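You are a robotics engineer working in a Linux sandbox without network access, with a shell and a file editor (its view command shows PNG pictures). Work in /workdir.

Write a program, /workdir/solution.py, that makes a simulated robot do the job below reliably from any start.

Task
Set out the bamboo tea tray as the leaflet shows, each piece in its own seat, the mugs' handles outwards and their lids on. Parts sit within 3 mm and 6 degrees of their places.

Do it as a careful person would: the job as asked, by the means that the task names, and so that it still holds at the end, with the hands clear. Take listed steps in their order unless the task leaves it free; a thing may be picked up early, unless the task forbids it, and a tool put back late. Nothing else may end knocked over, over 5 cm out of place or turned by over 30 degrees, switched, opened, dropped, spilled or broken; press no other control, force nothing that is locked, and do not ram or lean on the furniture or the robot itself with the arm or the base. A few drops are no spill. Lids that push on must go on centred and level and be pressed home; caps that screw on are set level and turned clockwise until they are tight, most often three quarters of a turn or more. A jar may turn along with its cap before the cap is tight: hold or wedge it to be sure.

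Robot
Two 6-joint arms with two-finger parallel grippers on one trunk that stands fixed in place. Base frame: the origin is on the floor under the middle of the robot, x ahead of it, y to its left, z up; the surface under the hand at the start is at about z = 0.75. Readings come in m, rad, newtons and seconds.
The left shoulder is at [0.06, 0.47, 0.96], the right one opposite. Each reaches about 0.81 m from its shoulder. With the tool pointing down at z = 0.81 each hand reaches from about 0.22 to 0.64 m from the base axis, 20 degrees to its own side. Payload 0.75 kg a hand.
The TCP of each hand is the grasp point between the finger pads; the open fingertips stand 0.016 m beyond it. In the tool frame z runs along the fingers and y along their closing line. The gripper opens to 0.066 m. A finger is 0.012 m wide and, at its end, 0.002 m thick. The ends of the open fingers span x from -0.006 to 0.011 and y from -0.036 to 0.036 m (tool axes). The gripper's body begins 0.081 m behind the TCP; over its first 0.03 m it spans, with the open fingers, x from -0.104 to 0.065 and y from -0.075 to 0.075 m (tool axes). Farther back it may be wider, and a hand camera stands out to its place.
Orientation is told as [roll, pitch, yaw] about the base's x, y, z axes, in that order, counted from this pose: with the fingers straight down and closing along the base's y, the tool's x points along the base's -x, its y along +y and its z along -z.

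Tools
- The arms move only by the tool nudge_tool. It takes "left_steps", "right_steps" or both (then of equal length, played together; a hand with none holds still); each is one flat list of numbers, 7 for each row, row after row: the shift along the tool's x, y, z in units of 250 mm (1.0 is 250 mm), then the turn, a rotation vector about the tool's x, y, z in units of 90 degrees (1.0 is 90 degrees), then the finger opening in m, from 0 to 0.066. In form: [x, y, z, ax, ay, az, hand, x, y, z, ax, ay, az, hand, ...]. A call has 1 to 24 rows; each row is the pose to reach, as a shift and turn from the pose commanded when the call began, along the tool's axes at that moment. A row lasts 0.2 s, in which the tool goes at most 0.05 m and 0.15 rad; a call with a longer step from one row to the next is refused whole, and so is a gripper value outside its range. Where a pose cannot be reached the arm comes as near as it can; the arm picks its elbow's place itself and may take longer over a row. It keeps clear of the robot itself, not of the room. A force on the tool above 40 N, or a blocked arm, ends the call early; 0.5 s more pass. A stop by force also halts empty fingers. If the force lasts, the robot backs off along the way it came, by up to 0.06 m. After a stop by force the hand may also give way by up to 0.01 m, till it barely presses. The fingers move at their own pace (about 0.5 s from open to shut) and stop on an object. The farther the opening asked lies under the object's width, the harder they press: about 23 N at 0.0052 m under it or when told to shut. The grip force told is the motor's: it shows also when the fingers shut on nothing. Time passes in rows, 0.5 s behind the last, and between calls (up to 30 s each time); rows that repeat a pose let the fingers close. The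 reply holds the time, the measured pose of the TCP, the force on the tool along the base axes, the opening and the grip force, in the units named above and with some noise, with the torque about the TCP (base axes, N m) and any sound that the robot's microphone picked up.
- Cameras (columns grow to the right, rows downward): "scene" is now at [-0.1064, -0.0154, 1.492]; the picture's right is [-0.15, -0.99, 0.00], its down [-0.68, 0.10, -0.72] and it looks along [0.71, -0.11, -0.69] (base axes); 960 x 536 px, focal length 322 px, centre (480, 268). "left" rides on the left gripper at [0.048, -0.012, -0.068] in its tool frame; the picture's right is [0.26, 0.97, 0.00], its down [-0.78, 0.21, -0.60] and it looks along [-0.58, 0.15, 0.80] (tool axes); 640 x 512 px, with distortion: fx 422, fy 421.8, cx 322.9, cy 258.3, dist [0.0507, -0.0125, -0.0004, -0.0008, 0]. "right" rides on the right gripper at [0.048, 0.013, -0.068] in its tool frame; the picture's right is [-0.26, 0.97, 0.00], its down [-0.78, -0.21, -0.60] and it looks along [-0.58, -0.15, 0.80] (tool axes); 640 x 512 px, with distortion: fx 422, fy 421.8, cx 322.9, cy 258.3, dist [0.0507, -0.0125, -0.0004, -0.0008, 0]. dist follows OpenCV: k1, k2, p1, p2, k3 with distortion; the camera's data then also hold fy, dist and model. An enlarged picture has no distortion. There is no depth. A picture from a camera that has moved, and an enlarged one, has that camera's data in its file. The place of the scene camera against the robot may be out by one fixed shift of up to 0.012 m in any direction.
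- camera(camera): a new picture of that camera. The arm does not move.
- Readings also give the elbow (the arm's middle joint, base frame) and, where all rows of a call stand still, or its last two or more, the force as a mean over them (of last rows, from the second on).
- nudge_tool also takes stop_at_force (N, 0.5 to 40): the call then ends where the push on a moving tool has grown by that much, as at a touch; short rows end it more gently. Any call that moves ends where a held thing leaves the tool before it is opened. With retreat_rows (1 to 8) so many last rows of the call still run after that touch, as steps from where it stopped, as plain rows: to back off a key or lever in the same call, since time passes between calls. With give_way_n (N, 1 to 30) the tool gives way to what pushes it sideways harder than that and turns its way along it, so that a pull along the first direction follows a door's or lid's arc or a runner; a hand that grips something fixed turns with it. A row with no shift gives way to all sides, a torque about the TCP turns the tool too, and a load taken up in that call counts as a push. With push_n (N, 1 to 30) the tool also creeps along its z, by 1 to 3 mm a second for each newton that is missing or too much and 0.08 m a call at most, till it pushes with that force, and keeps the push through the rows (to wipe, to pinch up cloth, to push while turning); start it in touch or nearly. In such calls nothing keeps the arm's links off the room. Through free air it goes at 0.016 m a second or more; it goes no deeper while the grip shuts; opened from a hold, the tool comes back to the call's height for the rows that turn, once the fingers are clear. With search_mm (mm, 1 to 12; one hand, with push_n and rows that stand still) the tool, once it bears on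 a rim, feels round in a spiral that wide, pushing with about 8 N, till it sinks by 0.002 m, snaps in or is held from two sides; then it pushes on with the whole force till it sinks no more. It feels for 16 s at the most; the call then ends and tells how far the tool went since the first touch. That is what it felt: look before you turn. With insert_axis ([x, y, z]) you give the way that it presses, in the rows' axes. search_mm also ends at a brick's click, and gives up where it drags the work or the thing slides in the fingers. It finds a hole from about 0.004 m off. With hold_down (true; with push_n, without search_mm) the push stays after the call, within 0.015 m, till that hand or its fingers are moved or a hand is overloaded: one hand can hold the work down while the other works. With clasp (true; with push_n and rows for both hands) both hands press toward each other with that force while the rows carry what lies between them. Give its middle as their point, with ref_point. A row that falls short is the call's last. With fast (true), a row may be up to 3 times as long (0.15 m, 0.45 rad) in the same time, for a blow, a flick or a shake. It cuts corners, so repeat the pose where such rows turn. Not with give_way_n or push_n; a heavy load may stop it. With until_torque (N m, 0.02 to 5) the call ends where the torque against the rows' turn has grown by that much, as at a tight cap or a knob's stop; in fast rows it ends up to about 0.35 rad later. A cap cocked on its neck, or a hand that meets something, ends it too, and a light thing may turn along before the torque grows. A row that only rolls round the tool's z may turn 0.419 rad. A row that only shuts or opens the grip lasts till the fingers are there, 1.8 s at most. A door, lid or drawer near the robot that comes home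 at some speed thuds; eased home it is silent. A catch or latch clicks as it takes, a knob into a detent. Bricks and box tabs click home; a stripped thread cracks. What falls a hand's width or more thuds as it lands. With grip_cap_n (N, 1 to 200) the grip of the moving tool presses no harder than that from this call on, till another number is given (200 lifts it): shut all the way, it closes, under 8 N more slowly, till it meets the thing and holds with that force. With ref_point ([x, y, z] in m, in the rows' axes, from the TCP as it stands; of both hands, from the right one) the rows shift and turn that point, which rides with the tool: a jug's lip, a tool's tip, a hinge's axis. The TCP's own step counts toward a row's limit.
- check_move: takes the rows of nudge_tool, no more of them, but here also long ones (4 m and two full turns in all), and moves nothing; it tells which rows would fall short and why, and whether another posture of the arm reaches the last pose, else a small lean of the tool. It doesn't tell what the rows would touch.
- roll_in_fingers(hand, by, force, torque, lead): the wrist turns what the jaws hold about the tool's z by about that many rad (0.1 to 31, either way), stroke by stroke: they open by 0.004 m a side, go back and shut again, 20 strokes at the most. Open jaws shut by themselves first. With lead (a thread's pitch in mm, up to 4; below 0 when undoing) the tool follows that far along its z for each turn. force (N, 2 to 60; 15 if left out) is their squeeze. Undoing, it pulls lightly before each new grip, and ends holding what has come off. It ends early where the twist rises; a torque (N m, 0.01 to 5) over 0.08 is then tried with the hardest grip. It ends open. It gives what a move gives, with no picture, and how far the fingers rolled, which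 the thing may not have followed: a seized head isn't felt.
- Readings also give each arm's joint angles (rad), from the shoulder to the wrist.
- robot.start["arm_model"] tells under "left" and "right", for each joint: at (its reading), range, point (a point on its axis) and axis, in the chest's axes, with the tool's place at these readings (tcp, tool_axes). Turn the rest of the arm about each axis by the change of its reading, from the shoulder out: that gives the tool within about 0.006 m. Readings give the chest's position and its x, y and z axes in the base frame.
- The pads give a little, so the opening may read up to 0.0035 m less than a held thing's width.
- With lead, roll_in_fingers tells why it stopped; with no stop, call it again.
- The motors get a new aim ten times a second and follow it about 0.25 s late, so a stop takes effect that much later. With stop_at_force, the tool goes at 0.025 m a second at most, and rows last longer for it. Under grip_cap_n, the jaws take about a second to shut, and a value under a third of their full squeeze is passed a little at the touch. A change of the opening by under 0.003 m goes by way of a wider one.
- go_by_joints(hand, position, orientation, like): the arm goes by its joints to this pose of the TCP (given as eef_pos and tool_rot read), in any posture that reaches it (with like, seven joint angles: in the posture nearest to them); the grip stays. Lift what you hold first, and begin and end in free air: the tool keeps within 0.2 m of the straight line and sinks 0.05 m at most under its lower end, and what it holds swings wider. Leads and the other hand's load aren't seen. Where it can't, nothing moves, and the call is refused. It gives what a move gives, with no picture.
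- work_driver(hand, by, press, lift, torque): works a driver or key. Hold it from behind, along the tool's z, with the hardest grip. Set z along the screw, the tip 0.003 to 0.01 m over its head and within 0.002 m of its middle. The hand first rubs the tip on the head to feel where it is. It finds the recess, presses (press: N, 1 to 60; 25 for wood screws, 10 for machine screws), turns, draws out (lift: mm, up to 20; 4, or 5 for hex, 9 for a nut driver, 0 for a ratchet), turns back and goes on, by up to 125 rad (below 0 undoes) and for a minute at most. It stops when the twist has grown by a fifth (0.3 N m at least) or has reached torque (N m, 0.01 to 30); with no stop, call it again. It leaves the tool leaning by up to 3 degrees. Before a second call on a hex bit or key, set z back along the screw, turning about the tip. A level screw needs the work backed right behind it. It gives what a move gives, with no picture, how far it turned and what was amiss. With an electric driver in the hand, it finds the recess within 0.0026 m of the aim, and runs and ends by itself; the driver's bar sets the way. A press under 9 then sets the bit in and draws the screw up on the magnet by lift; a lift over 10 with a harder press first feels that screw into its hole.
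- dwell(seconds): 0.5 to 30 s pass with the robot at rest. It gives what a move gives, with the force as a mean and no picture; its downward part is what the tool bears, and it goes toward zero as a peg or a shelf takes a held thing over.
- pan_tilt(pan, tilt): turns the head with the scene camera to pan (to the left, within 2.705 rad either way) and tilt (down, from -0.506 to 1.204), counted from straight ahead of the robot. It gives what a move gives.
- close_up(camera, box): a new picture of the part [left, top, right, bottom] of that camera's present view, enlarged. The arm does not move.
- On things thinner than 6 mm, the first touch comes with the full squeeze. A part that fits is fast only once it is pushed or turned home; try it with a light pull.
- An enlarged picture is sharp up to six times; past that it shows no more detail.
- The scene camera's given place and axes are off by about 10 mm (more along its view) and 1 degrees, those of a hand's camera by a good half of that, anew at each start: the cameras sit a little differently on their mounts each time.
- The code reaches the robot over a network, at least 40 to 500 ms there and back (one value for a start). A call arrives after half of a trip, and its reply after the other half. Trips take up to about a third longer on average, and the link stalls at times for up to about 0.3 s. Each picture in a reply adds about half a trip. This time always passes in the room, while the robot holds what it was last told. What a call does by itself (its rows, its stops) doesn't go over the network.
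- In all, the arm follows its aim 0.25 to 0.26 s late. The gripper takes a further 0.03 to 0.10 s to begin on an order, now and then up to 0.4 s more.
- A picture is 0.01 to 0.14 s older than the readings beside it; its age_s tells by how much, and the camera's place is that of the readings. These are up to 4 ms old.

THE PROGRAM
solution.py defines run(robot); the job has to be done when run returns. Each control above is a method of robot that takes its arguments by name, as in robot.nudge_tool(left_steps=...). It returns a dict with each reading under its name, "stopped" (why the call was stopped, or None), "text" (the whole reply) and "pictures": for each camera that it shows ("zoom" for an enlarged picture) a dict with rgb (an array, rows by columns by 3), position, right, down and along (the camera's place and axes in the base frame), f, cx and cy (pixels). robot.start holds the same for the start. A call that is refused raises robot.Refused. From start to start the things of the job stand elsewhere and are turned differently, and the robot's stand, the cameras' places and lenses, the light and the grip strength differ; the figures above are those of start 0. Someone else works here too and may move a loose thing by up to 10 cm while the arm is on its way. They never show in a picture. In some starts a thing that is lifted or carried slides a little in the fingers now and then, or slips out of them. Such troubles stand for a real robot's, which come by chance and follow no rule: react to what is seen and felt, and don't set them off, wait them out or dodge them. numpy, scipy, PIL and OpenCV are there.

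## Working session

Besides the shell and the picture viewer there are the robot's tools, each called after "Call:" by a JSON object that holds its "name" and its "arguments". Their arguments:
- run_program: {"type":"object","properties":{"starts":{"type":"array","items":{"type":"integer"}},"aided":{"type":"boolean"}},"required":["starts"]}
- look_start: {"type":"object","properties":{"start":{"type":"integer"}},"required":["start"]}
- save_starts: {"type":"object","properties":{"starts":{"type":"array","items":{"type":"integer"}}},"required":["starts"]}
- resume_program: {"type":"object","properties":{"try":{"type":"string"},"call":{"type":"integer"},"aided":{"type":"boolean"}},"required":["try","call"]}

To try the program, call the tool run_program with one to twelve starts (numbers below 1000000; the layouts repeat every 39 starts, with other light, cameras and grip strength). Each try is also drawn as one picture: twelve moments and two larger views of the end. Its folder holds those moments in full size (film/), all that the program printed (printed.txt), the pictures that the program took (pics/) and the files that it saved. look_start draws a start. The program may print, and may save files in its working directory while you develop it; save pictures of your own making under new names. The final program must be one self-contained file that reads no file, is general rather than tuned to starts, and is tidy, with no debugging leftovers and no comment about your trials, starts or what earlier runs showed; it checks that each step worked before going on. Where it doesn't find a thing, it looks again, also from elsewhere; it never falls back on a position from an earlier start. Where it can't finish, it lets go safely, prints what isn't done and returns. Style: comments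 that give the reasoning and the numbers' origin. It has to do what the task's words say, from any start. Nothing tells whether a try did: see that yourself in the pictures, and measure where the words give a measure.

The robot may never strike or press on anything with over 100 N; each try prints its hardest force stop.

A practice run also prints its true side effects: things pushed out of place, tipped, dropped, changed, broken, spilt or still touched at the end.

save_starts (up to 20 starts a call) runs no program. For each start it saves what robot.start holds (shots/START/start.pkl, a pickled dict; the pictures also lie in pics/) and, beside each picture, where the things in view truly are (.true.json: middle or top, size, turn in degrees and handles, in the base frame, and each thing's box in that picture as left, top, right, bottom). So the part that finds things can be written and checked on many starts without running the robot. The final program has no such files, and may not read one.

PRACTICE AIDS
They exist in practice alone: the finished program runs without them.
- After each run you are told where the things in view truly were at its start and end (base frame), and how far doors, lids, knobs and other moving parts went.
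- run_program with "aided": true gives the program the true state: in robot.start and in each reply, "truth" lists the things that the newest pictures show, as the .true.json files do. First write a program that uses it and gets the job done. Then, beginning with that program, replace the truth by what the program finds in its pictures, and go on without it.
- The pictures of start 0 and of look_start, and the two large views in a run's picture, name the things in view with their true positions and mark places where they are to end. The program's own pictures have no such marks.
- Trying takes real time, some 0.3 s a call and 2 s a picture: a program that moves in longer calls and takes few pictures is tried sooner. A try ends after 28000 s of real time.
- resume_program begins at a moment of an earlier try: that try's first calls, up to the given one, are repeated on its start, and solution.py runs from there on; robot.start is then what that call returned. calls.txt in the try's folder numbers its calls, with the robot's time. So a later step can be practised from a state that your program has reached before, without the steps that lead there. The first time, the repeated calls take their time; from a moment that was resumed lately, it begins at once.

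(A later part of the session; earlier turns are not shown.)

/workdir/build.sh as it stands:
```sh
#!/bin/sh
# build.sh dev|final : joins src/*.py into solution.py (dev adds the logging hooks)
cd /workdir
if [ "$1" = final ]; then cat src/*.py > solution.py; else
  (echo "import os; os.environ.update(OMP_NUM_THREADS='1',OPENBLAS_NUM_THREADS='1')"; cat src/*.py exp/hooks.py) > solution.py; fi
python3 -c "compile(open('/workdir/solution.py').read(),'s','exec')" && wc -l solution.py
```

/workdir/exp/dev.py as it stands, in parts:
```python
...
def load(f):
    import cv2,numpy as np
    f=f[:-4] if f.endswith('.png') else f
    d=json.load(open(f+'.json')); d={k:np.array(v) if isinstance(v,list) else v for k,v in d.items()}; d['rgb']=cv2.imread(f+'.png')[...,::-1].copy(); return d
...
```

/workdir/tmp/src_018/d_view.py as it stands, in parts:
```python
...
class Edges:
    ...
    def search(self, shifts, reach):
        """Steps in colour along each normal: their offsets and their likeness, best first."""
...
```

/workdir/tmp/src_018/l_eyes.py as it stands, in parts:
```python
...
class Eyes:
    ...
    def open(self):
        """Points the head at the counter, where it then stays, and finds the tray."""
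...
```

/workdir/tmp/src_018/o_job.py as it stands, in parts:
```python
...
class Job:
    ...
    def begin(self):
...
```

```bash
cd /workdir && cat exp/state.py exp/t_plan.py exp/edit.py exp/sum.sh exp/ck.sh; sed -n 100,214p src/f_belief.py; grep -n "def \|^class " src/d_view.py src/a_geom.py src/e_kin.py src/c_mesh.py; nproc
```

```text
# state.py : helper; job_at(run, call) gives a Job with the estimate at a look, and the last chart
import sys; _argv=sys.argv; __name__='x'
exec(open('/workdir/exp/t_plan.py').read())
os.environ['CAL']='1'
def looks(run):
    out={}
    with open('/workdir/runs/%s/looks.pkl'%run,'rb') as f:
        while True:
            try: d=pickle.load(f)
            except Exception: return out
            out[int(d['tag'].split('_')[0])]=d
def job_at(run,n,last=False):
    L=looks(run); n=max(k for k in L if k<=n)
    job=job_from(run); sc=job.scene
    if last:
        d=pickle.load(open('/workdir/runs/%s/last_survey.pkl'%run,'rb'))
        sc.clutter,sc.suspected,sc.open_ground=(np.kron(x,np.ones((3,3),x.dtype)) for x in (d['clutter'],d['suspected'],d['ground']))
    for t,(nm,k,p) in zip(sc.boards+sc.pieces,L[n]['things']):
        if k: t.put(p,np.eye(6)*1e-8); t.merit=1
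        else: t.known=False
    job.review(); return job
def terrain_pic(sc,centre,half=0.15,k=4,gain=2500,name='a'):
    c=((np.array(centre[:2])-Terrain.CORNER)/0.002).astype(int); r=int(half/0.002)
    h=Terrain(sc).levels[:,0].reshape(Terrain.SHAPE)[max(c[0]-r,0):c[0]+r,max(c[1]-r,0):c[1]+r][::-1,::-1]
    cv2.imwrite('/workdir/tmp/%s.png'%name,cv2.resize(cv2.applyColorMap(np.uint8(np.clip((h-0.75)*gain,0,255)),cv2.COLORMAP_TURBO),None,fx=k,fy=k,interpolation=0))
# t_plan.py run... : plays the whole job on the surveyed scene, by teleporting, and prints the routes
exec(open('/workdir/exp/dev.py').read(),globals()); src(*sorted(f[:-3] for f in os.listdir('/workdir/src') if f.endswith('.py')))
cv2.setNumThreads(1); np.set_printoptions(precision=0,suppress=True,linewidth=200)
def tilt(T): return np.degrees(np.arccos(np.clip(-T[2,2],-1,1)))
def legtext(l): return '%s%.1f w%.0f %.0f>%.0f%s'%(l.side[0].upper(),l.cost,l.width*1e3,tilt(l.gripped@l.grip),tilt(l.target@l.grip),(' H '+legtext(l.taker)) if l.taker else (' d%.0f'%(l.drop*1e3) if l.drop else '') if l.seated else ' relay')
def scene_from(run):
    f='/workdir/runs/%s/calibrated.pkl'%run
    d=pickle.load(open(f if os.path.exists(f) and os.environ.get('CAL') else '/workdir/runs/%s/survey.pkl'%run,'rb'))
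    f='/workdir/shots/%s/pics/000_scene.true.json'%run.split('start')[1]; sh=np.zeros(3)
    if os.path.exists(f) and not os.environ.get('CAL'):
        T=json.load(open(f)); T=T if isinstance(T,list) else T['things']; sh=(np.array([t for t in T if 'bamboo' in t['name']][0]['centre'])-d['things'][0][2][:3,3])*[1,1,0]
    sc=Scene(); sc.home=d['home']+sh; sc.clutter,sc.suspected,sc.open_ground=(np.roll(np.kron(x,np.ones((3,3),x.dtype)),np.round(sh[:2]/0.002).astype(int),(0,1)) for x in (d['clutter'],d.get('suspected',d['clutter']),d['ground']))
    for t,(n,k,p) in zip(sc.boards+sc.pieces,d['things']):
        if k: t.put(shifted(p,sh),np.eye(6)*1e-8); t.merit=1
        if k and n=='mug' and p[2,2]<0 and '14' in run[-2:]: t.put(pose_of(Rotation.from_matrix(np.array([[0.59,-0.36,-0.72],[0.37,0.92,-0.16],[0.72,-0.17,0.68]]).T).as_matrix(),[0.666,0.128,0.7705]),np.eye(6)*1e-8)
    if sc.home[0]>=0.47 and not os.environ.get('CAL'): sc.tray.local[0,3]-=min(0.04,sc.home[0]-0.44)
    return sc
def job_from(run):
    job=Job.__new__(Job); job.scene=sc=scene_from(run); job.steps=leaflet(sc.tray); job.seats=[s for st in job.steps for s in st]; job.rng=np.random.default_rng(0); job.arms=[]; return job
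if __name__=='__main__':
  ims=[]
  for run in sys.argv[1:]:
    job=job_from(run); sc=job.scene; sc.tray.local[0,3]-=float(os.environ.get('PULL',0))*MM; out=[]; t0=time.time(); dead=set(); worst=[]; print('==',run,sc.home[:2]*1e3)
    for k in range(60):
        job.review()
        seats=next(filter(None,[[s for s in st if not s.piece and s.carrier() and s not in dead] for st in job.steps]),None)
        if not seats: break
        f=job.next_route(seats) or job.next_route(seats)
        if not f:
            t1=time.time(); f=job.clearing_route(seats)
            if f:
                print('  CLEAR',f[0].piece.name,'for',seats[0].kind.name,legtext(f[1]),'%.0fs'%(time.time()-t1))
                for s in job.seats:
                    if s.piece is f[0].piece: s.piece=None
        if not f:
            out.append('NONE '+str([s.kind.name for s in seats])); dead|=set(seats)
            for s in seats:
                for p in sc.pieces:
                    if p.kind is s.kind and p not in [x.piece for x in job.seats]:
                        if not p.known: print('  unknown',p.name); continue
                        r=Route(sc,p,s,job.rng); g=r.grips; st=p.pose@r.likes
                        print('  ',p.name,p.middle*1e3,'tilt %.0f'%np.degrees(np.arccos(p.pose[2,2])),'seat',s.pose()[:3,3]*1e3,*['%s pick %d/%d seat %d/%d'%(side[0],np.isfinite(r.rate(side,g,st,0.04)).sum(),np.isfinite(effort(side,st[:,None]@g.poses,0.04)).sum(),np.isfinite(r.to_seat(side,g)).sum(),np.isfinite(effort(side,r.goals[:,None]@g.poses,s.depth+0.015)).sum()) for side in SIDES])
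            h=Terrain(sc).levels[:,0].reshape(Terrain.SHAPE)[125:475,100:800][::-1,::-1]; im=cv2.applyColorMap(np.uint8(np.clip((h-0.75)*1700,0,255)),cv2.COLORMAP_TURBO); cv2.putText(im,run,(3,14),0,0.5,(255,255,255))
            if len(dead)==len(seats): ims.append(im)
            continue
        r,l=f; worst.append((round(l.cost,1),r.piece.name)); out.append(r.piece.name[:3]+':'+legtext(l)); l=l.taker or l
        r.piece.put(l.target,np.eye(6)*1e-8,r.seat.carrier() if l.seated else None)
    print('  legs',len(worst),'worst',[(float(a),b) for a,b in sorted(worst)[::-1][:5]],'%.0fs'%(time.time()-t0))
    if os.environ.get('V'): print(' | '.join(out),'%.0fs'%(time.time()-t0))
  if ims: sheet('/workdir/tmp/%s.png'%os.environ.get('OUT','a'),ims,1500)
def sub(path, old, new, count=1):
    path = path if path.startswith('/') else '/workdir/' + (path if '/' in path else 'src/' + path)
    s = open(path).read()
    assert old in s, (path, old[:70])
    open(path, 'w').write(s.replace(old, new, count))
def span(path, first, last, new):
    """replaces from the start of `first` up to (not including) `last`"""
    path = path if path.startswith('/') else '/workdir/' + (path if '/' in path else 'src/' + path)
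    s = open(path).read()
    a = s.index(first); b = s.index(last, a + 1) if last else len(s)
    open(path, 'w').write(s[:a] + new + s[b:])
#!/bin/sh
# sum.sh run : one line for each carry, with the count of settles (pecks) and the troubles
awk '/CARRY|SEATED|TROUBLE|NO ROUTE|NOTE|STOPPED|REFUSED|SURVEY|END|Error/ {if(n) printf "@%dp\n", n; n=0; print} /settled/ {n++}' runs/$1/log.txt | grep -v "SEATED\|SURVEY missing \[\]\|NOTE fingers True\|hunt \[\]\|NOTE inspect" | sed -e 's/  */ /g' -e 's/\[ /[/g' -e 's/ \]/]/g' -e 's/\.[0-9]\([] ]\)/\1/g' -e 's/\.\([] ]\)/\1/g' -e 's/ seat \[[^]]*\]//' -e 's/pad\[[^]]*\] //g' -e 's/ cpu [0-9]*//' -e 's/ *[0-9]* c/c/' -e 's/CARRY //' -e 's/NOTE //' -e 's/ tilt 0//' -e 's/ seat drop 0//' -e 's/ cost / /g' -e 's/ lean / /g' -e 's/right /R/g' -e 's/left /L/g' | cut -c1-${W:-130} | awk '{k=$0; sub(/^c[0-9]* /,"",k); gsub(/[-0-9]/,"",k); if(k ~ /TROUBLE|NO ROUTE|SURVEY|hunt/ || prevT){ c[k]++; if(c[k]>2){prevT=(k ~ /TROUBLE/); sk++; next} } prevT=(k ~ /TROUBLE/); if(sk){printf " (..%d)", sk; sk=0}; if($0 ~ /^@/) printf " %s", $0; else printf "\n%s", $0} END{print ""}'
#!/bin/sh
# ck.sh run from to [pattern] : compact raw log
awk -v a=$2 -v b=$3 '{n=substr($2,2)+0} n>=a&&n<=b' runs/$1/log.txt | grep -E "${4:-check|settled|TROUBLE|NOTE|CARRY|fingers|found|STOP}" | sed -e 's/  */ /g' -e 's/\[ /[/g' -e 's/ \]/]/g' -e 's/^ *[0-9.]* //' -e 's/ check [a-z ]* \([TF]\)[a-z]*/ \1/' -e 's/settled [a-z ]*/S /' -e 's/inhand /h/' -e 's/toseat /s/' -e 's/est-true /e/' | cut -c1-${W:-150}
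            back, cov = twist_map(inv(small_pose(step))), self.belief.cov
            cov[self.columns] = back @ cov[self.columns]
            cov[:, self.columns] = cov[:, self.columns] @ back.T


class Thing(Frame):
    """A board or a piece.  It is `known` while pictures confirm its estimated pose."""

    veil = False

    def __init__(self, belief, kind):
        super().__init__(belief)
        self.kind, self.mesh, self.name = kind, kind.mesh, kind.name
        self.known = False
        self.merit = 0.0  # of the best fit by which it was told from other things
        self.misses = 0  # pictures in a row that should have shown it and did not
        self.lodged = False  # down in its seat, which leaves it little play
        self.oriented = False  # its print or its handle has been seen, so no other turn would fit
        self.toppled = False  # by a single picture, which may mistake how it lies
        self.handled = False  # a hand has held it
        self.tried_grips = []  # since it was last set down as planned

    @property
    def middle(self):
        return apply(self.pose, self.mesh.middle)

    def slack(self, turns, shifts):
        return spreads(turns, shifts, self.mesh.middle)

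    def nudge(self, mm):
        """The covariance of a push by about so many mm.

        Held, a thing slides along the pads and swivels about their closing line.  Level or
        seated, it mostly slides over its ground; propped up, it may move in any way.
        """
        size = mm * MM
        angle = size / max(self.mesh.radius, 30 * MM)
        if isinstance(self.parent, Linkage):
            frame, turns, shifts = self.parent.pose @ pose_of(pos=PAD), (0.35, 1, 0.35), (0.7, 0.15, 0.7)
        else:
            level = max(rest @ self.pose[2, :3] for rest in self.kind.rests) > np.cos(6 * DEG)
            rise = 0.02 if self.kind.is_board else 0.2 if level or self.lodged else 1
            frame, turns, shifts = pose_of(pos=self.middle), (rise, rise, 1), (1, 1, rise)
        link = twist_map(inv(self.pose) @ frame)
        return link @ spreads(angle * np.array(turns), size * np.array(shifts)) @ link.T

    def put(self, pose, cov, parent=None, beside=None):
        super().put(pose, cov, parent, beside)
        self.known, self.misses, self.lodged = True, 0, False

    def forget(self):
        self.put(self.pose, self.nudge(3.0))
        self.known = self.oriented = False


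class Linkage:
    """Where a hand truly is, given its joints' readings.

    Each joint has an offset and gives under the torque on it, the shoulder is mounted a
    little off, and a rest ("play") changes as the arm moves.  The spreads are those that
    came out of fitting this model to pictures of the tray from many postures.
    """

    OFFSET = np.array([1.2, 0.6, 0.6, 3.0, 1.8, 2.2]) * DEG
    GIVE = np.full(6, 0.005)  # rad per N m
    PLAY = np.array([0.9, 1.0, 1.2, 2.0, 2.0, 2.0]) * 1e-3
    MOUNT = np.repeat([0.003, 1.5 * MM], 3)

    def __init__(self, belief, side, joints):
        self.belief, self.side, self.columns = belief, side, belief.claim(self, 24)
        belief.reset(self.columns,
                     np.diag(np.concatenate([self.OFFSET, self.GIVE, self.PLAY, self.MOUNT]) ** 2))
        self.errors = np.zeros((4, 6))
        self.joints, self.load = joints, 0.0
        self.correct(np.zeros(24))

    def at(self, joints):
        """The true pose at these readings, with the joints' axes, places and torques."""
        offset, give, play, mount = self.errors
        torques = weight_torques(*chain(self.side, joints), self.load)
        pose, axes, places = chain(self.side, joints + offset + give * torques + play)
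        foot = pose_of(pos=SHOULDER[self.side])
        return foot @ small_pose(mount) @ inv(foot) @ pose, axes, places, torques

    def readings_for(self, pose):
        """The readings at which the hand truly has a pose, and the reach to spare."""
        offset, give, play, mount = self.errors
        foot = pose_of(pos=SHOULDER[self.side])
        angles, spare = joints_for(self.side, foot @ inv(small_pose(mount)) @ inv(foot) @ pose)
        joints = angles - offset - play
        return joints - give * weight_torques(*chain(self.side, joints), self.load), spare

    def correct(self, step):
        self.errors += step.reshape(4, 6)
        self.pose, self.axes, self.places, self.torques = self.at(self.joints)

    def sway(self):
        sway = np.zeros((6, Belief.SIZE))
        twists = joint_twists(self.axes, self.places)
        sway[:, self.columns] = np.hstack([twists, twists * self.torques, twists,
                                           twist_map(pose_of(pos=SHOULDER[self.side]))])
        return sway

    def note(self, joints):
        """Takes a new reading; the play is forgotten the more, the farther the arm went."""
        travel = np.abs(joints - self.joints).max()
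        kept = np.exp(-travel / 0.25 - min(travel / 0.1, 0.05))
        play = slice(self.columns.start + 12, self.columns.start + 18)
        cov = self.belief.cov
        cov[play] *= kept
        cov[:, play] *= kept
        cov[play, play] += np.diag((1 - kept ** 2) * self.PLAY ** 2)
        self.errors[2] *= kept
        self.joints = joints
        self.correct(np.zeros(24))
src/d_view.py:5:def told_pose(picture):
src/d_view.py:11:class View:
src/d_view.py:14:    def __init__(self, picture, camera):
src/d_view.py:34:    def pose(self):
src/d_view.py:37:    def local(self, points):
src/d_view.py:41:    def pixels(self, points):
src/d_view.py:45:    def rays(self, pixels):
src/d_view.py:50:    def on_level(self, pixels, z):
src/d_view.py:54:    def inside(self, pixels, border=0.0):
src/d_view.py:57:    def box_about(self, point, focal):
src/d_view.py:63:    def sample(self, pixels, image=None):
src/d_view.py:69:class Sight:
src/d_view.py:72:    def __init__(self, view, bodies, pixels):
src/d_view.py:102:    def cast(self, pixels):
src/d_view.py:133:def outline_points(view, body, spacing, most):
src/d_view.py:157:def brightness_and_hue(logs):
src/d_view.py:164:def log_colour(rgb):
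src/d_view.py:168:class Edges:
src/d_view.py:171:    def __init__(self, view, body, others, spacing=4.0, most=500):
src/d_view.py:199:    def __len__(self):
src/d_view.py:202:    def likeness(self, before, after, rows=slice(None)):
src/d_view.py:223:    def best_shift(self, covariance):
src/d_view.py:240:    def search(self, shifts, reach):
src/d_view.py:259:    def gradients(self, directions):
src/d_view.py:267:    def matches(self, expected, spread):
src/d_view.py:276:    def confirmed(self, expected):
src/d_view.py:287:    def outlined(self, expected):
src/d_view.py:292:        def step(way):
src/d_view.py:303:class Fit:
src/d_view.py:313:    def __init__(self, view, mesh, pose, prior, others):
src/d_view.py:339:    def score(self):
src/d_view.py:343:    def evidence(self):
src/d_view.py:348:    def slide(edges, own, prior):
src/d_view.py:359:    def settle(self, edges, slopes, step, doubt, stiffness):
src/a_geom.py:24:def turn(vector):
src/a_geom.py:28:def turn_vector(rot):
src/a_geom.py:32:def turn_angle(a, b):
src/a_geom.py:37:def pose_of(rot=None, pos=None):
src/a_geom.py:46:def inv(pose):
src/a_geom.py:54:def apply(pose, points):
src/a_geom.py:58:def shifted(pose, shift):
src/a_geom.py:64:def turned_about(pose, point, vector):
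src/a_geom.py:69:def small_pose(six):
src/a_geom.py:74:def six_of(pose):
src/a_geom.py:78:def between(a, b, part):
src/a_geom.py:84:def skew(v):
src/a_geom.py:88:def twist_map(pose):
src/a_geom.py:97:def unit(v):
src/a_geom.py:101:def upright_turn(axis):
src/e_kin.py:18:def about(axis, angles):
src/e_kin.py:29:def chain(side, joints):
src/e_kin.py:42:def joint_twists(axes, places):
src/e_kin.py:47:def joints_for(side, poses):
src/e_kin.py:64:def weight_torques(tool, axes, places, load=0.0):
src/e_kin.py:77:def read_pose(reading, side):
src/c_mesh.py:6:def circle(x, y, radius, count=36):
src/c_mesh.py:11:def oblong(x, y, size_x, size_y, corner=0.0):
src/c_mesh.py:21:def at_height(outline, z):
src/c_mesh.py:25:def lofted(rings, colour, capped=True):
src/c_mesh.py:39:def block(low, high, colour):
src/c_mesh.py:45:def turned(profile, colour, count=36):
src/c_mesh.py:50:def encloses(outline, points):
src/c_mesh.py:56:def subdivided(outline, step):
src/c_mesh.py:62:def flat_face(outline, holes, z, colour):
src/c_mesh.py:73:def slab(outline, low, high, colour, pockets=(), step=20.0):
src/c_mesh.py:89:def tube(path, radius, colour, count=14):
src/c_mesh.py:99:def moved(patches, rot=np.eye(3), shift=(0, 0, 0)):
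src/c_mesh.py:104:class Mesh:
src/c_mesh.py:109:    def __init__(self, patches, valleys=False):
src/c_mesh.py:146:    def surface_points(self, spacing):
src/c_mesh.py:157:class Body:
src/c_mesh.py:160:    def __init__(self, mesh, pose, veil=False):
2
```

```bash
cd /workdir && cat > tmp/tx.py <<'E'
import pickle,glob,numpy as np,re
out={}
for f in sorted(glob.glob('/workdir/runs/*/calibrated.pkl')):
    d=pickle.load(open(f,'rb')); k=int(re.search(r'start(\d+)',f).group(1))
    T=d['things'][0][2]
    out[k%39]=(f.split('/')[3],np.round(d['home'][:2]*1e3),np.round(T[:2,3]*1e3),round(np.degrees(np.arctan2(T[1,0],T[0,0]))))
for k in sorted(out): print(k,*out[k])
E
python3 tmp/tx.py; grep -h "NOTE tray" runs/018_start{24,27,30}/log.txt
```

```text
0 016_start0 [541.   6.] [504.  11.] 0
1 016_start1 [440. -90.] [440. -90.] 1
2 017_start2 [439. -46.] [439. -46.] 0
3 017_start3 [492. -92.] [450. -97.] 0
4 016_start4 [493. -98.] [ 457. -103.] -1
5 016_start5 [590. 106.] [550. 110.] 0
6 017_start6 [493. 108.] [454. 111.] 0
7 017_start7 [542.  -1.] [506.   4.] -1
8 017_start8 [434. -45.] [434. -44.] 0
9 015_start9 [447. -24.] [445. -30.] 1
10 017_start10 [432. 106.] [432. 106.] 0
11 015_start11 [505.   6.] [474.  10.] 0
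12 017_start12 [445. 154.] [445. 153.] 0
13 017_start13 [489. -98.] [ 456. -105.] -1
14 016_start14 [494. -90.] [452. -95.] 0
15 017_start15 [437. -42.] [437. -41.] 0
16 017_start16 [430.  58.] [430.  58.] 0
17 017_start17 [428. -62.] [428. -62.] 1
18 016_start18 [444.  10.] [444.  10.] 1
19 017_start19 [493. -97.] [ 453. -103.] -1
20 018_start20 [445. -96.] [445. -96.] 0
21 018_start21 [436.  54.] [436.  54.] 0
22 018_start22 [442.   6.] [442.   6.] 0
23 018_start23 [439.  -1.] [439.  -1.] -1
24 018_start24 [594.  50.] [554.  56.] -1
25 018_start25 [442.  53.] [442.  53.] 0
26 018_start26 [493.  53.] [452.  60.] -1
27 018_start27 [490.   4.] [545.  -6.] -2
28 018_start28 [440.   6.] [440.   6.] 0
29 018_start29 [445.  58.] [445.  58.] 0
30 018_start30 [489. 111.] [552. 107.] -1
31 018_start31 [438.   6.] [439.   6.] 0
 180.4 c69 NOTE tray [-39.6   5.7  -0. ]
 180.4 c69 NOTE tray [-39.6   5.7  -0. ]
 180.4 c69 NOTE tray [-39.6   5.7  -0. ]
 140.7 c67 NOTE tray [ 54.4 -10.3  -0. ]
 140.7 c67 NOTE tray [ 54.4 -10.3  -0. ]
 140.7 c67 NOTE tray [ 54.4 -10.3  -0. ]
 130.7 c62 NOTE tray [ 0.1 -0.3 -0.1]
 172.7 c85 NOTE tray [63.5 -3.8 -0.1]
 172.7 c85 NOTE tray [63.5 -3.8 -0.1]
```

```bash
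cd /workdir && cat src/c_things.py
```

```text
# --------------------------------------------------------------------------
# The things of the job.  Sizes are in mm and were measured by fitting these
# models to enlarged camera pictures; colours are those of a lit, level face.
# Each frame has its origin in the middle of the foot and z up.
# --------------------------------------------------------------------------

COUNTER = (64, 56, 42)
BAMBOO = (128, 103, 60)
FELT = (74, 100, 114)
WOOD = (98, 54, 33)
CHINA = (170, 166, 155)
STEEL = (115, 113, 108)
FOIL = (46, 83, 137)
RED, YELLOW, GREEN = (135, 46, 40), (169, 130, 36), (53, 106, 58)
BLACK = (22, 22, 21)

TRAY_TOP, BLOCK_TOP, MAT_TOP = 16, 40, 8
STICK_HOLES = [(x, y) for x in (95, 45) for y in (107.7, 145.7)]
MILK_POCKETS = [(90, -128.3), (32, -128.3)]
MUG_POCKETS = [(-62, 96), (-62, -96)]
ORGANISER_POCKET = (75, -3.8)
SPOON_GROOVES = (24, -24)
DIVIDER_GROOVES = (25, -25)
RACK_HOLES = [(-114.5, y) for y in (75, 25, -25, -75)]
DIVIDER_SLOTS = [(-34.5, 90), (-34.5, 40)]


def dimmed(colour):
    return tuple(0.8 * c for c in colour)


def box(low, high):
    """A solid for the distance checks: (is round, middle, half sizes)."""
    low, high = np.array(low) * MM, np.array(high) * MM
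    return False, (low + high) / 2, (high - low) / 2


def ring(inner, outer, low, high, x=0, y=0):
    """An upright tube; its half sizes are half the wall, the wall's radius and half the height."""
    inner = inner or -outer
    return (True, np.array([x, y, (low + high) / 2]) * MM,
            np.array([outer - inner, outer + inner, high - low]) * MM / 2)


class Kind:
    """What the things of one sort share.

    spins: how many turns about its z leave it alike (0 for a round thing).
    rests: the axes of its own that can point up when it lies loose.
    twins: turns that leave it so nearly alike that each has to be tried on a picture.
    inked: lines across its print; only that tells its top from its foot.
    """

    def __init__(self, name, patches, solids, colours, spins=1, rests=(Z,), mass=0.02, twins=(),
                 inked=None):
        self.name, self.solids, self.colours, self.inked = name, solids, colours, inked
        self.spins, self.rests, self.mass = spins, [unit(np.array(r, float)) for r in rests], mass
        self.mesh = Mesh(patches, valleys=name == "lid")
        self.skin = self.mesh.surface_points(max(5 * MM, self.mesh.radius / 7))
        self.girth = np.median(np.ptp(self.mesh.bounds, axis=0))
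        self.is_board = self.girth > 0.2
        self.is_slim = name.endswith(("stick", "divider"))  # it does not stand by itself
        # The share of its edges that a picture usually confirms; things hide part of a board.
        self.usual = 0.65 if self.is_board else 0.85
        self.plain = 0.25 if name == "divider" else 0.5  # edge-on, a divider shows little colour
        self.twins = [pose_of(turn(angle * DEG * Z)) for angle in twins]
        self.upended = turned_about(np.eye(4), self.mesh.middle, np.pi * X)

    def likes(self, count=24):
        """The turns in its own frame that leave it alike."""
        angles = np.linspace(0, 2 * np.pi, self.spins or count, endpoint=False)
        return np.array([pose_of(turn(a * Z)) for a in angles])

    def apart(self, a, b):
        """The angle between two orientations, leaving out the turns that change nothing."""
        if self.spins == 0:
            return float(np.arccos(np.clip(a[:3, 2] @ b[:3, 2], -1, 1)))
        return min(turn_angle(a[:3, :3] @ like[:3, :3], b) for like in self.likes())

    def aligned(self, pose, like):
        """The same thing in the same place, with its frame turned as nearly like another as can be."""
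        relative = pose[:3, :3].T @ like[:3, :3]
        angle = np.arctan2(relative[1, 0] - relative[0, 1], relative[0, 0] + relative[1, 1])
        if self.spins:
            angle = np.round(angle * self.spins / (2 * np.pi)) * 2 * np.pi / self.spins
        return pose @ pose_of(turn(angle * Z))


def tray_kind():
    groove = np.array([(-114, -8.3), (-32, -8.3), (-32, -15.2), (14, -15.2),
                       (14, 15.2), (-32, 15.2), (-32, 8.3), (-114, 8.3)])
    pockets = ([(circle(x, y, 34), 8) for x, y in MUG_POCKETS]
               + [(circle(x, y, 16.4, 28), 6) for x, y in MILK_POCKETS]
               + [(groove + [0, y], 11) for y in SPOON_GROOVES]
               + [(oblong(*ORGANISER_POCKET, 44, 156), 6)])
    patches = slab(oblong(0, 0, 240, 340, 12), 0, TRAY_TOP, BAMBOO, pockets, 19.3)
    patches += slab(oblong(70, 127, 84, 70, 4), TRAY_TOP, BLOCK_TOP, BAMBOO,
                    [(circle(x, y, 6.8, 20), TRAY_TOP + 1) for x, y in STICK_HOLES], 19.3)
    return Kind("tray", patches, [box((-120, -170, 0), (120, 170, TRAY_TOP)),
                                  box((28, 92, 0), (112, 162, BLOCK_TOP))], [BAMBOO])


def left_mat_kind():
    patches = slab(oblong(0, 0, 340, 234.5, 10), 0, MAT_TOP, FELT, step=500)
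    solids = [box((-170, -117, 0), (170, 117, MAT_TOP))]
    for x, length in ((123, 28), (24.5, 20), (-37.5, 28), (-136, 20)):  # rests for the spoons
        patches += slab(oblong(x, 0, length, 23, 1), MAT_TOP, 14, FELT, step=500)
        solids.append(box((x - length / 2, -11.5, 0), (x + length / 2, 11.5, 14)))
    return Kind("left mat", patches, solids, [FELT])


def right_mat_kind():
    patches = slab(oblong(0, 0, 310, 234.5, 10), 0, MAT_TOP, FELT, step=500)
    patches += slab(oblong(-114.5, 0, 30, 180, 5), MAT_TOP, 32, FELT,
                    [(circle(x, y, 6.8, 20), MAT_TOP + 1) for x, y in RACK_HOLES], 19.3)
    solids = [box((-155, -117, 0), (155, 117, MAT_TOP)), box((-130, -90, 0), (-99, 90, 32))]
    for x, y in DIVIDER_SLOTS:
        patches += slab(oblong(x, y, 46, 14.5, 2), MAT_TOP, 22, FELT,
                        [(oblong(x, y, 35, 5), MAT_TOP + 1)], 9.3)
        solids.append(box((x - 23, y - 7.5, 0), (x + 23, y + 7.5, 22)))
    return Kind("right mat", patches, solids, [FELT])


def stick_kind(name, colour):
    profile = [(4.4, 0), (6, 2.6), (6, 82.4), (4.4, 85)]
    inked = np.array([[(x, y, z) for z in np.linspace(54, 70, 13)] for x, y in circle(0, 0, 6, 16)])
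    return Kind(name, turned(profile, colour, 20), [ring(0, 6, 0, 85)], [colour], 0, (Z, X), 0.005,
                inked=inked * MM)


def organiser_kind():
    side = [(15, -73)]
    for y in sorted(DIVIDER_GROOVES):
        side += [(15, y - 2.5), (17.5, y - 2.5), (17.5, y + 2.5), (15, y + 2.5)]
    side = np.array(side + [(15, 73)])
    patches = slab(oblong(0, 0, 42, 154), 0, 40, WOOD, [(np.vstack([side, -side]), 4)], 7.3)
    solids = [box((15, -77, 0), (21, 77, 40)), box((-21, -77, 0), (-15, 77, 40)),
              box((-21, 73, 0), (21, 77, 40)), box((-21, -77, 0), (21, -73, 40)),
              box((-21, -77, 0), (21, 77, 4))]
    return Kind("organiser", patches, solids, [WOOD], 2, (Z, X, -Z), 0.08)


def divider_kind():
    corners = (-17, -1.75, 0), (17, 1.75, 52)
    return Kind("divider", block(*corners, BAMBOO), [box(*corners)], [BAMBOO], 2, (Y,))


def carton_kind(name, colour):
    corners = (-13.5, -21.5, 0), (13.5, 21.5, 64)
    inked = np.array([[(x, y, z) for y in np.linspace(-12, 12, 17)]
                      for x in (-13.5, 13.5) for z in (45.5, 47, 48.5)])
    return Kind(name, block(*corners, colour), [box(*corners)], [colour], 2, (Z, X, Y), inked=inked * MM)


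def milk_kind():
    profile = [(13.8, 0), (14.7, 1), (17.4, 25.2), (19.5, 25.2), (19.5, 26)]
    return Kind("milk", turned(profile, [CHINA, CHINA, FOIL, FOIL], 28),
                [ring(0, 15.5, 0, 13), ring(0, 17, 13, 25), ring(0, 19.5, 24.5, 26)],
                [FOIL, CHINA], 0, (Z, (0.98, 0, 0.19), -Z), 0.015)


def cup_patches():
    return turned([(28.3, 0), (31.9, 3.6), (34, 85), (30, 85), (28, 5)], [CHINA] * 3 + [dimmed(CHINA)])


def handle_patches():
    bend = np.linspace(0, np.pi / 2, 5)
    return tube([(31, 21.3)] + [(45.4 + 16.6 * np.sin(a), 41 - 16.6 * np.cos(a)) for a in bend]
                + [(50 + 12 * np.cos(a), 58.3 + 12 * np.sin(a)) for a in bend] + [(32, 70.3)], 4.9, CHINA)


CUP, HANDLE = Mesh(cup_patches()), Mesh(handle_patches())


def mug_kind():
    solids = [ring(29.7, 33.8, 55, 85), ring(28.5, 33, 0, 55), ring(0, 31, 0, 5),
              box((33, -5, 18), (67, 5, 75))]
    rests = Z, (-0.45, 0.89, 0), -Z, (-0.74, 0, 0.67)  # the last is on its handle
    return Kind("mug", cup_patches() + handle_patches(), solids, [CHINA], 1, rests, 0.22, range(20, 360, 20))


def spoon_kind():
    def rim(scale, z):
        return at_height(circle(0, 0, scale, 28) * [20, 12.9] + [42, 0], z)

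    def section(x, half, top):
        return np.array([(x, -half, top - 3), (x, half, top - 3), (x, half, top), (x, -half, top)])

    shine = (150, 148, 140)
    patches = lofted([rim(0.3, 0), rim(0.75, 2.6), rim(1, 6.4)], shine)
    patches += lofted([section(-61.5, 4.1, 3), section(-56, 5, 3.3), section(6.7, 2.6, 11.3),
                       section(23, 2.7, 7.3)], shine)
    solids = [box((22, -12, 1), (62, 12, 6.4)), box((-25, -3.3, 5), (22, 3.3, 11)),
              box((-62, -5, 0), (-25, 5, 7))]
    return Kind("spoon", patches, solids, [CHINA], 1, (Z, -Z))


def infuser_kind():
    profile = [(21.8, 0), (24, 2.3), (28, 52), (33, 52), (33, 54.5), (28, 54.5), (28, 64),
               (24.5, 64), (21, 3)]
    patches = turned(profile, [dimmed(STEEL)] * 3 + [STEEL] * 4 + [dimmed(STEEL)])
    solids = [ring(24.5, 28, 30, 64), ring(22, 26, 0, 30), ring(0, 24, 0, 3), ring(26, 33, 52, 55.5)]
    return Kind("infuser", patches, solids, [CHINA], 0, (Z, (0.985, 0, 0.17), -Z), 0.05)


def lid_kind():
    profile = [(23, 0), (23, 5), (30, 5), (30, 10.1), (28.7, 11.4), (8, 11.4), (8, 26), (6, 28)]
    patches = turned(profile, [WOOD, WOOD, dimmed(WOOD), WOOD, WOOD, dimmed(WOOD), WOOD])
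    solids = [ring(0, 23, 0, 5), ring(0, 30, 5, 11.4), ring(0, 8, 11, 28)]
    return Kind("lid", patches, solids, [WOOD], 0, (Z, (0.6, 0, -0.8)), 0.025)


KINDS = {kind.name: kind for kind in (
    tray_kind(), left_mat_kind(), right_mat_kind(), organiser_kind(), milk_kind(), mug_kind(),
    spoon_kind(), infuser_kind(), lid_kind(), divider_kind(),
    stick_kind("sugar stick", CHINA), stick_kind("coffee stick", WOOD), carton_kind("red carton", RED),
    carton_kind("yellow carton", YELLOW), carton_kind("green carton", GREEN))}


def distances(solids, points):
    """From each point to the nearest of some solids; negative inside."""
    nearest = np.full(len(points), np.inf)
    for is_round, middle, half in solids:
        local = points - middle
        if is_round:
            over = np.column_stack([np.abs(np.hypot(local[:, 0], local[:, 1]) - half[1]) - half[0],
                                    np.abs(local[:, 2]) - half[2]])
        else:
            over = np.abs(local) - half
        outside = np.linalg.norm(np.maximum(over, 0), axis=1)
        nearest = np.minimum(nearest, outside + np.minimum(over.max(axis=1), 0))
    return nearest


# --------------------------------------------------------------------------
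# The hand, in mm along the tool's axes, fitted to its outline in the pictures.
# --------------------------------------------------------------------------

# Sections of a finger: z, its span in x, and its inner and outer face counted
# from half the opening.  The inner face slopes by 6 degrees, so the tips grip.
FINGER = [(-47, -25.4, 24.6, 7.0, 26.6), (-30, -18.8, 17.7, 4.9, 23.1),
          (-10, -11.3, 14.0, 2.7, 14.0), (17.2, -1.2, 8.7, 0.0, 1.6)]
FINGER_ROOT = ((-28, 7.5, -66), (33, 28, -46))
PAD = np.array([3.7, 0, 14]) * MM  # where the tips bear on what they hold
PAD_GIVE = 0.8 * MM  # by so much the opening reads less than a held thing's width
WIDE_OPEN = 66 * MM
HAND_BLOCKS = [((-26, -77, -100), (22, 77, -66)),  # rail
               ((-42, -35, -140), (30, 35, -93)),  # motor
               ((-108, -23, -136), (-40, 23, -92)),  # unused camera housing
               ((-36, -36, -235), (36, 36, -140))]  # wrist
CAMERA_BLOCK = ((22, -2, -92), (68, 28, -64))  # on the right hand; mirrored on the left


def finger_patches():
    return lofted([np.array([(a, inner, z), (b, inner, z), (b, outer, z), (a, outer, z)])
                   for z, a, b, inner, outer in FINGER], BLACK)


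def both_fingers(patches, opening):
    return [patch for sign in (1, -1) for patch in
            moved(patches, np.diag([1, sign, 1]), (0, sign * opening / 2 / MM, 0))]


def hand_patches(side):
    camera = moved(block(*CAMERA_BLOCK, BLACK), np.diag([1, 1 if side == "right" else -1, 1]))
    return [patch for low, high in HAND_BLOCKS for patch in block(low, high, BLACK)] + camera


HANDS = {side: Mesh(hand_patches(side)) for side in SIDES}
LIMB = Mesh(block((-42, -42, -40), (42, 42, 340), BLACK))  # upper arm or forearm, from its joint on
```

```bash
cd /workdir && cp exp/mode.py exp/mode_full.py && cat > exp/mode.py <<'E'
def mode(robot):
    Job.PULL = 0.11
    job = Job(robot); job.begin()
E
./build.sh dev
```

```text
3481 solution.py
```

Call:
{"name": "run_program", "arguments": {"starts": [63,44]}}

```text
start 63: the program ran to its end; ended at 201 s after 95 calls; force stops 0; side effects: tt tea2 on the floor; picture: runs/019_start63/film.png
truly, at the start (base frame, m): bamboo tea tray middle [0.59, 0.055, 0.77], turned -90.0 degrees; infuser mug middle [0.71, 0.508, 0.798], turned -150.0 degrees; tea infuser middle [0.577, 0.448, 0.79], turned -90.0 degrees; wooden mug lid middle [0.426, 0.481, 0.772], turned 174.0 degrees; tray spoon middle [0.505, 0.372, 0.771], turned -90.0 degrees; infuser mug middle [0.791, 0.271, 0.793], turned -83.0 degrees; tea infuser middle [0.59, 0.289, 0.79], turned -7.0 degrees; wooden mug lid middle [0.552, 0.566, 0.764], turned -157.0 degrees; tray spoon middle [0.7, 0.319, 0.768], turned -3.0 degrees; tea organiser middle [0.69, -0.262, 0.778], turned -90.0 degrees; divider middle [0.535, -0.172, 0.784], turned -90.0 degrees; milk portion middle [0.535, -0.28, 0.771], turned -90.0 degrees; divider middle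 [0.535, -0.222, 0.784], turned -90.0 degrees; milk portion middle [0.443, -0.439, 0.763], turned -172.0 degrees; breakfast tea carton middle [0.615, -0.262, 0.79], turned -90.0 degrees; masala tea carton middle [0.615, -0.34, 0.79], turned -90.0 degrees
truly, at the end (base frame, m): bamboo tea tray middle [0.482, 0.059, 0.77], turned -91.0 degrees; infuser mug middle [0.71, 0.508, 0.798], turned -150.0 degrees; tea infuser middle [0.577, 0.448, 0.79], turned -90.0 degrees; wooden mug lid middle [0.426, 0.481, 0.772], turned 174.0 degrees; tray spoon middle [0.505, 0.372, 0.771], turned -90.0 degrees; infuser mug middle [0.791, 0.271, 0.793], turned -83.0 degrees; tea infuser middle [0.59, 0.289, 0.79], turned -7.0 degrees; wooden mug lid middle [0.552, 0.566, 0.764], turned -157.0 degrees; tray spoon middle [0.7, 0.319, 0.768], turned -3.0 degrees; tea organiser middle [0.69, -0.262, 0.778], turned -90.0 degrees; divider middle [0.535, -0.172, 0.784], turned -90.0 degrees; milk portion middle [0.535, -0.28, 0.771], turned -90.0 degrees; divider middle [0.535, -0.222, 0.784], turned -90.0 degrees; milk portion middle [0.443, -0.439, 0.763], turned -172.0 degrees; breakfast tea carton middle [0.615, -0.262, 0.79], turned -90.0 degrees; masala tea carton middle [0.615, -0.34, 0.79], turned -90.0 degrees

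start 44: the program ran to its end; ended at 209 s after 90 calls; force stops 0; side effects: tt infuser1 on the floor; tt lid1 is still touched; picture: runs/019_start44/film.png
truly, at the start (base frame, m): bamboo tea tray middle [0.59, 0.105, 0.77], turned -90.0 degrees; infuser mug middle [0.708, 0.521, 0.801], turned 110.0 degrees; tea infuser middle [0.598, 0.567, 0.782], turned 170.0 degrees; wooden mug lid middle [0.449, 0.549, 0.77], turned -64.0 degrees; tray spoon middle [0.463, 0.391, 0.766], turned 61.0 degrees; infuser mug middle [0.696, 0.346, 0.801], turned 0.0 degrees; tea infuser middle [0.399, 0.223, 0.782], turned 47.0 degrees; wooden mug lid middle [0.411, 0.119, 0.764], turned -42.0 degrees; tray spoon middle [0.665, 0.422, 0.771], turned -90.0 degrees; tea organiser middle [0.69, -0.212, 0.778], turned -90.0 degrees; divider middle [0.535, -0.122, 0.784], turned -90.0 degrees; milk portion middle [0.535, -0.23, 0.771], turned -90.0 degrees; divider middle [0.535, -0.172, 0.784], turned -90.0 degrees; milk portion middle [0.45, -0.341, 0.768], turned 11.0 degrees; breakfast tea carton middle [0.615, -0.212, 0.79], turned -90.0 degrees; masala tea carton middle [0.615, -0.29, 0.79], turned -90.0 degrees
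truly, at the end (base frame, m): bamboo tea tray middle [0.48, 0.111, 0.77], turned -90.0 degrees; infuser mug middle [0.708, 0.521, 0.801], turned 110.0 degrees; tea infuser middle [0.598, 0.567, 0.782], turned 170.0 degrees; wooden mug lid middle [0.449, 0.549, 0.77], turned -64.0 degrees; tray spoon middle [0.463, 0.391, 0.766], turned 61.0 degrees; infuser mug middle [0.696, 0.346, 0.801], turned 0.0 degrees; tray spoon middle [0.665, 0.422, 0.771], turned -90.0 degrees; tea organiser middle [0.69, -0.212, 0.778], turned -90.0 degrees; divider middle [0.535, -0.122, 0.784], turned -90.0 degrees; milk portion middle [0.535, -0.23, 0.771], turned -90.0 degrees; divider middle [0.535, -0.172, 0.784], turned -90.0 degrees; milk portion middle [0.45, -0.341, 0.768], turned 11.0 degrees; breakfast tea carton middle [0.615, -0.212, 0.79], turned -90.0 degrees; masala tea carton middle [0.615, -0.29, 0.79], turned -90.0 degrees; mint tea carton middle [0.615, -0.134, 0.79], turned -90.0 degrees; coffee stick middle [0.455, -0.187, 0.8], turned -90.0 degrees
```

```bash
cd /workdir && cp exp/mode_full.py exp/mode.py && ls runs | tail -5 && grep -h "found\|NOTE\|TROUBLE\|SURVEY" runs/019_start63/log.txt | cut -c1-140 | head -50
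```

```text
018_start29
018_start30
018_start31
019_start44
019_start63
   5.0 c5   found tray 0.92 [581.8  50.2 770. ] tilt 0 
   5.0 c8   found left mat 0.69 [575.5 367.5 757. ] tilt 0 
   5.0 c8   found right mat 0.78 [ 564.1 -267.4  766. ] tilt 0 
   5.0 c8   found red carton 0.75 [ 611.8 -267.9  788.5] tilt 1 
   5.0 c8   found yellow carton 0.94 [ 611.8 -346.1  788.8] tilt 1 
   5.0 c8   found green carton 0.88 [417.6  67.4 780.1] tilt 0 
   5.0 c8   found mug 0.91 [784.5 267.6 792.3] tilt 0 
   5.0 c8   found mug 0.87 [704.9 505.9 795.2] tilt 10 
   5.0 c8   found organiser 0.87 [ 685.7 -267.2  777.4] tilt 0 
   5.0 c8   found infuser 0.77 [569.2 443.8 789.4] tilt 0 
   5.0 c8   found infuser 0.81 [583.3 284.6 789.1] tilt 0 
   5.0 c8   found lid 0.84 [544.5 562.7 763. ] tilt 0 
   5.0 c8   found lid 0.91 [417.9 476.4 771.6] tilt 0 
   5.0 c8   found spoon 0.87 [499.  367.7 769. ] tilt 1 
   5.0 c8   found spoon 0.78 [689.9 314.7 770.1] tilt 3 
   5.0 c8   found milk 0.87 [ 530.4 -285.9  770.9] tilt 1 
   5.0 c8   found milk 0.90 [ 440.  -446.6  762.2] tilt 0 
   5.0 c8   found sugar stick 0.82 [ 449.4 -192.6  800.6] tilt 1 
   5.0 c8   found sugar stick 0.88 [ 449.6 -292.8  800.7] tilt 0 
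   5.0 c8   found coffee stick 0.94 [ 449.5 -242.9  800.4] tilt 0 
   5.0 c8   found coffee stick 0.82 [ 449.9 -342.9  800.5] tilt 0 
   5.0 c8   found divider 0.80 [ 529.3 -177.6  783.6] tilt 1 
   5.0 c8   found divider 0.66 [ 529.5 -227.5  783.8] tilt 0 
   5.0 c9 SURVEY missing [] cpu 11
  39.9 c19 NOTE fingers True
  81.9 c34 NOTE fingers True
  90.5 c41   found divider 0.63 [ 534.8 -226.7  783.6] tilt 1 
  90.5 c42 SURVEY missing [] cpu 9
 153.7 c72   found divider 0.60 [ 535.  -227.1  783.5] tilt 1 
 153.7 c73 SURVEY missing ['green carton'] cpu 7
 153.7 c73 NOTE tray [-99.3   2.    0. ]
 191.2 c94   found divider 0.64 [ 535.1 -227.1  783.5] tilt 1 
 191.2 c95 SURVEY missing ['green carton'] cpu 10
 191.2 c95 NOTE tray [-107.1    4.8    0.1]
 191.2 c95 NOTE tray [-107.1    4.8    0.1]
```

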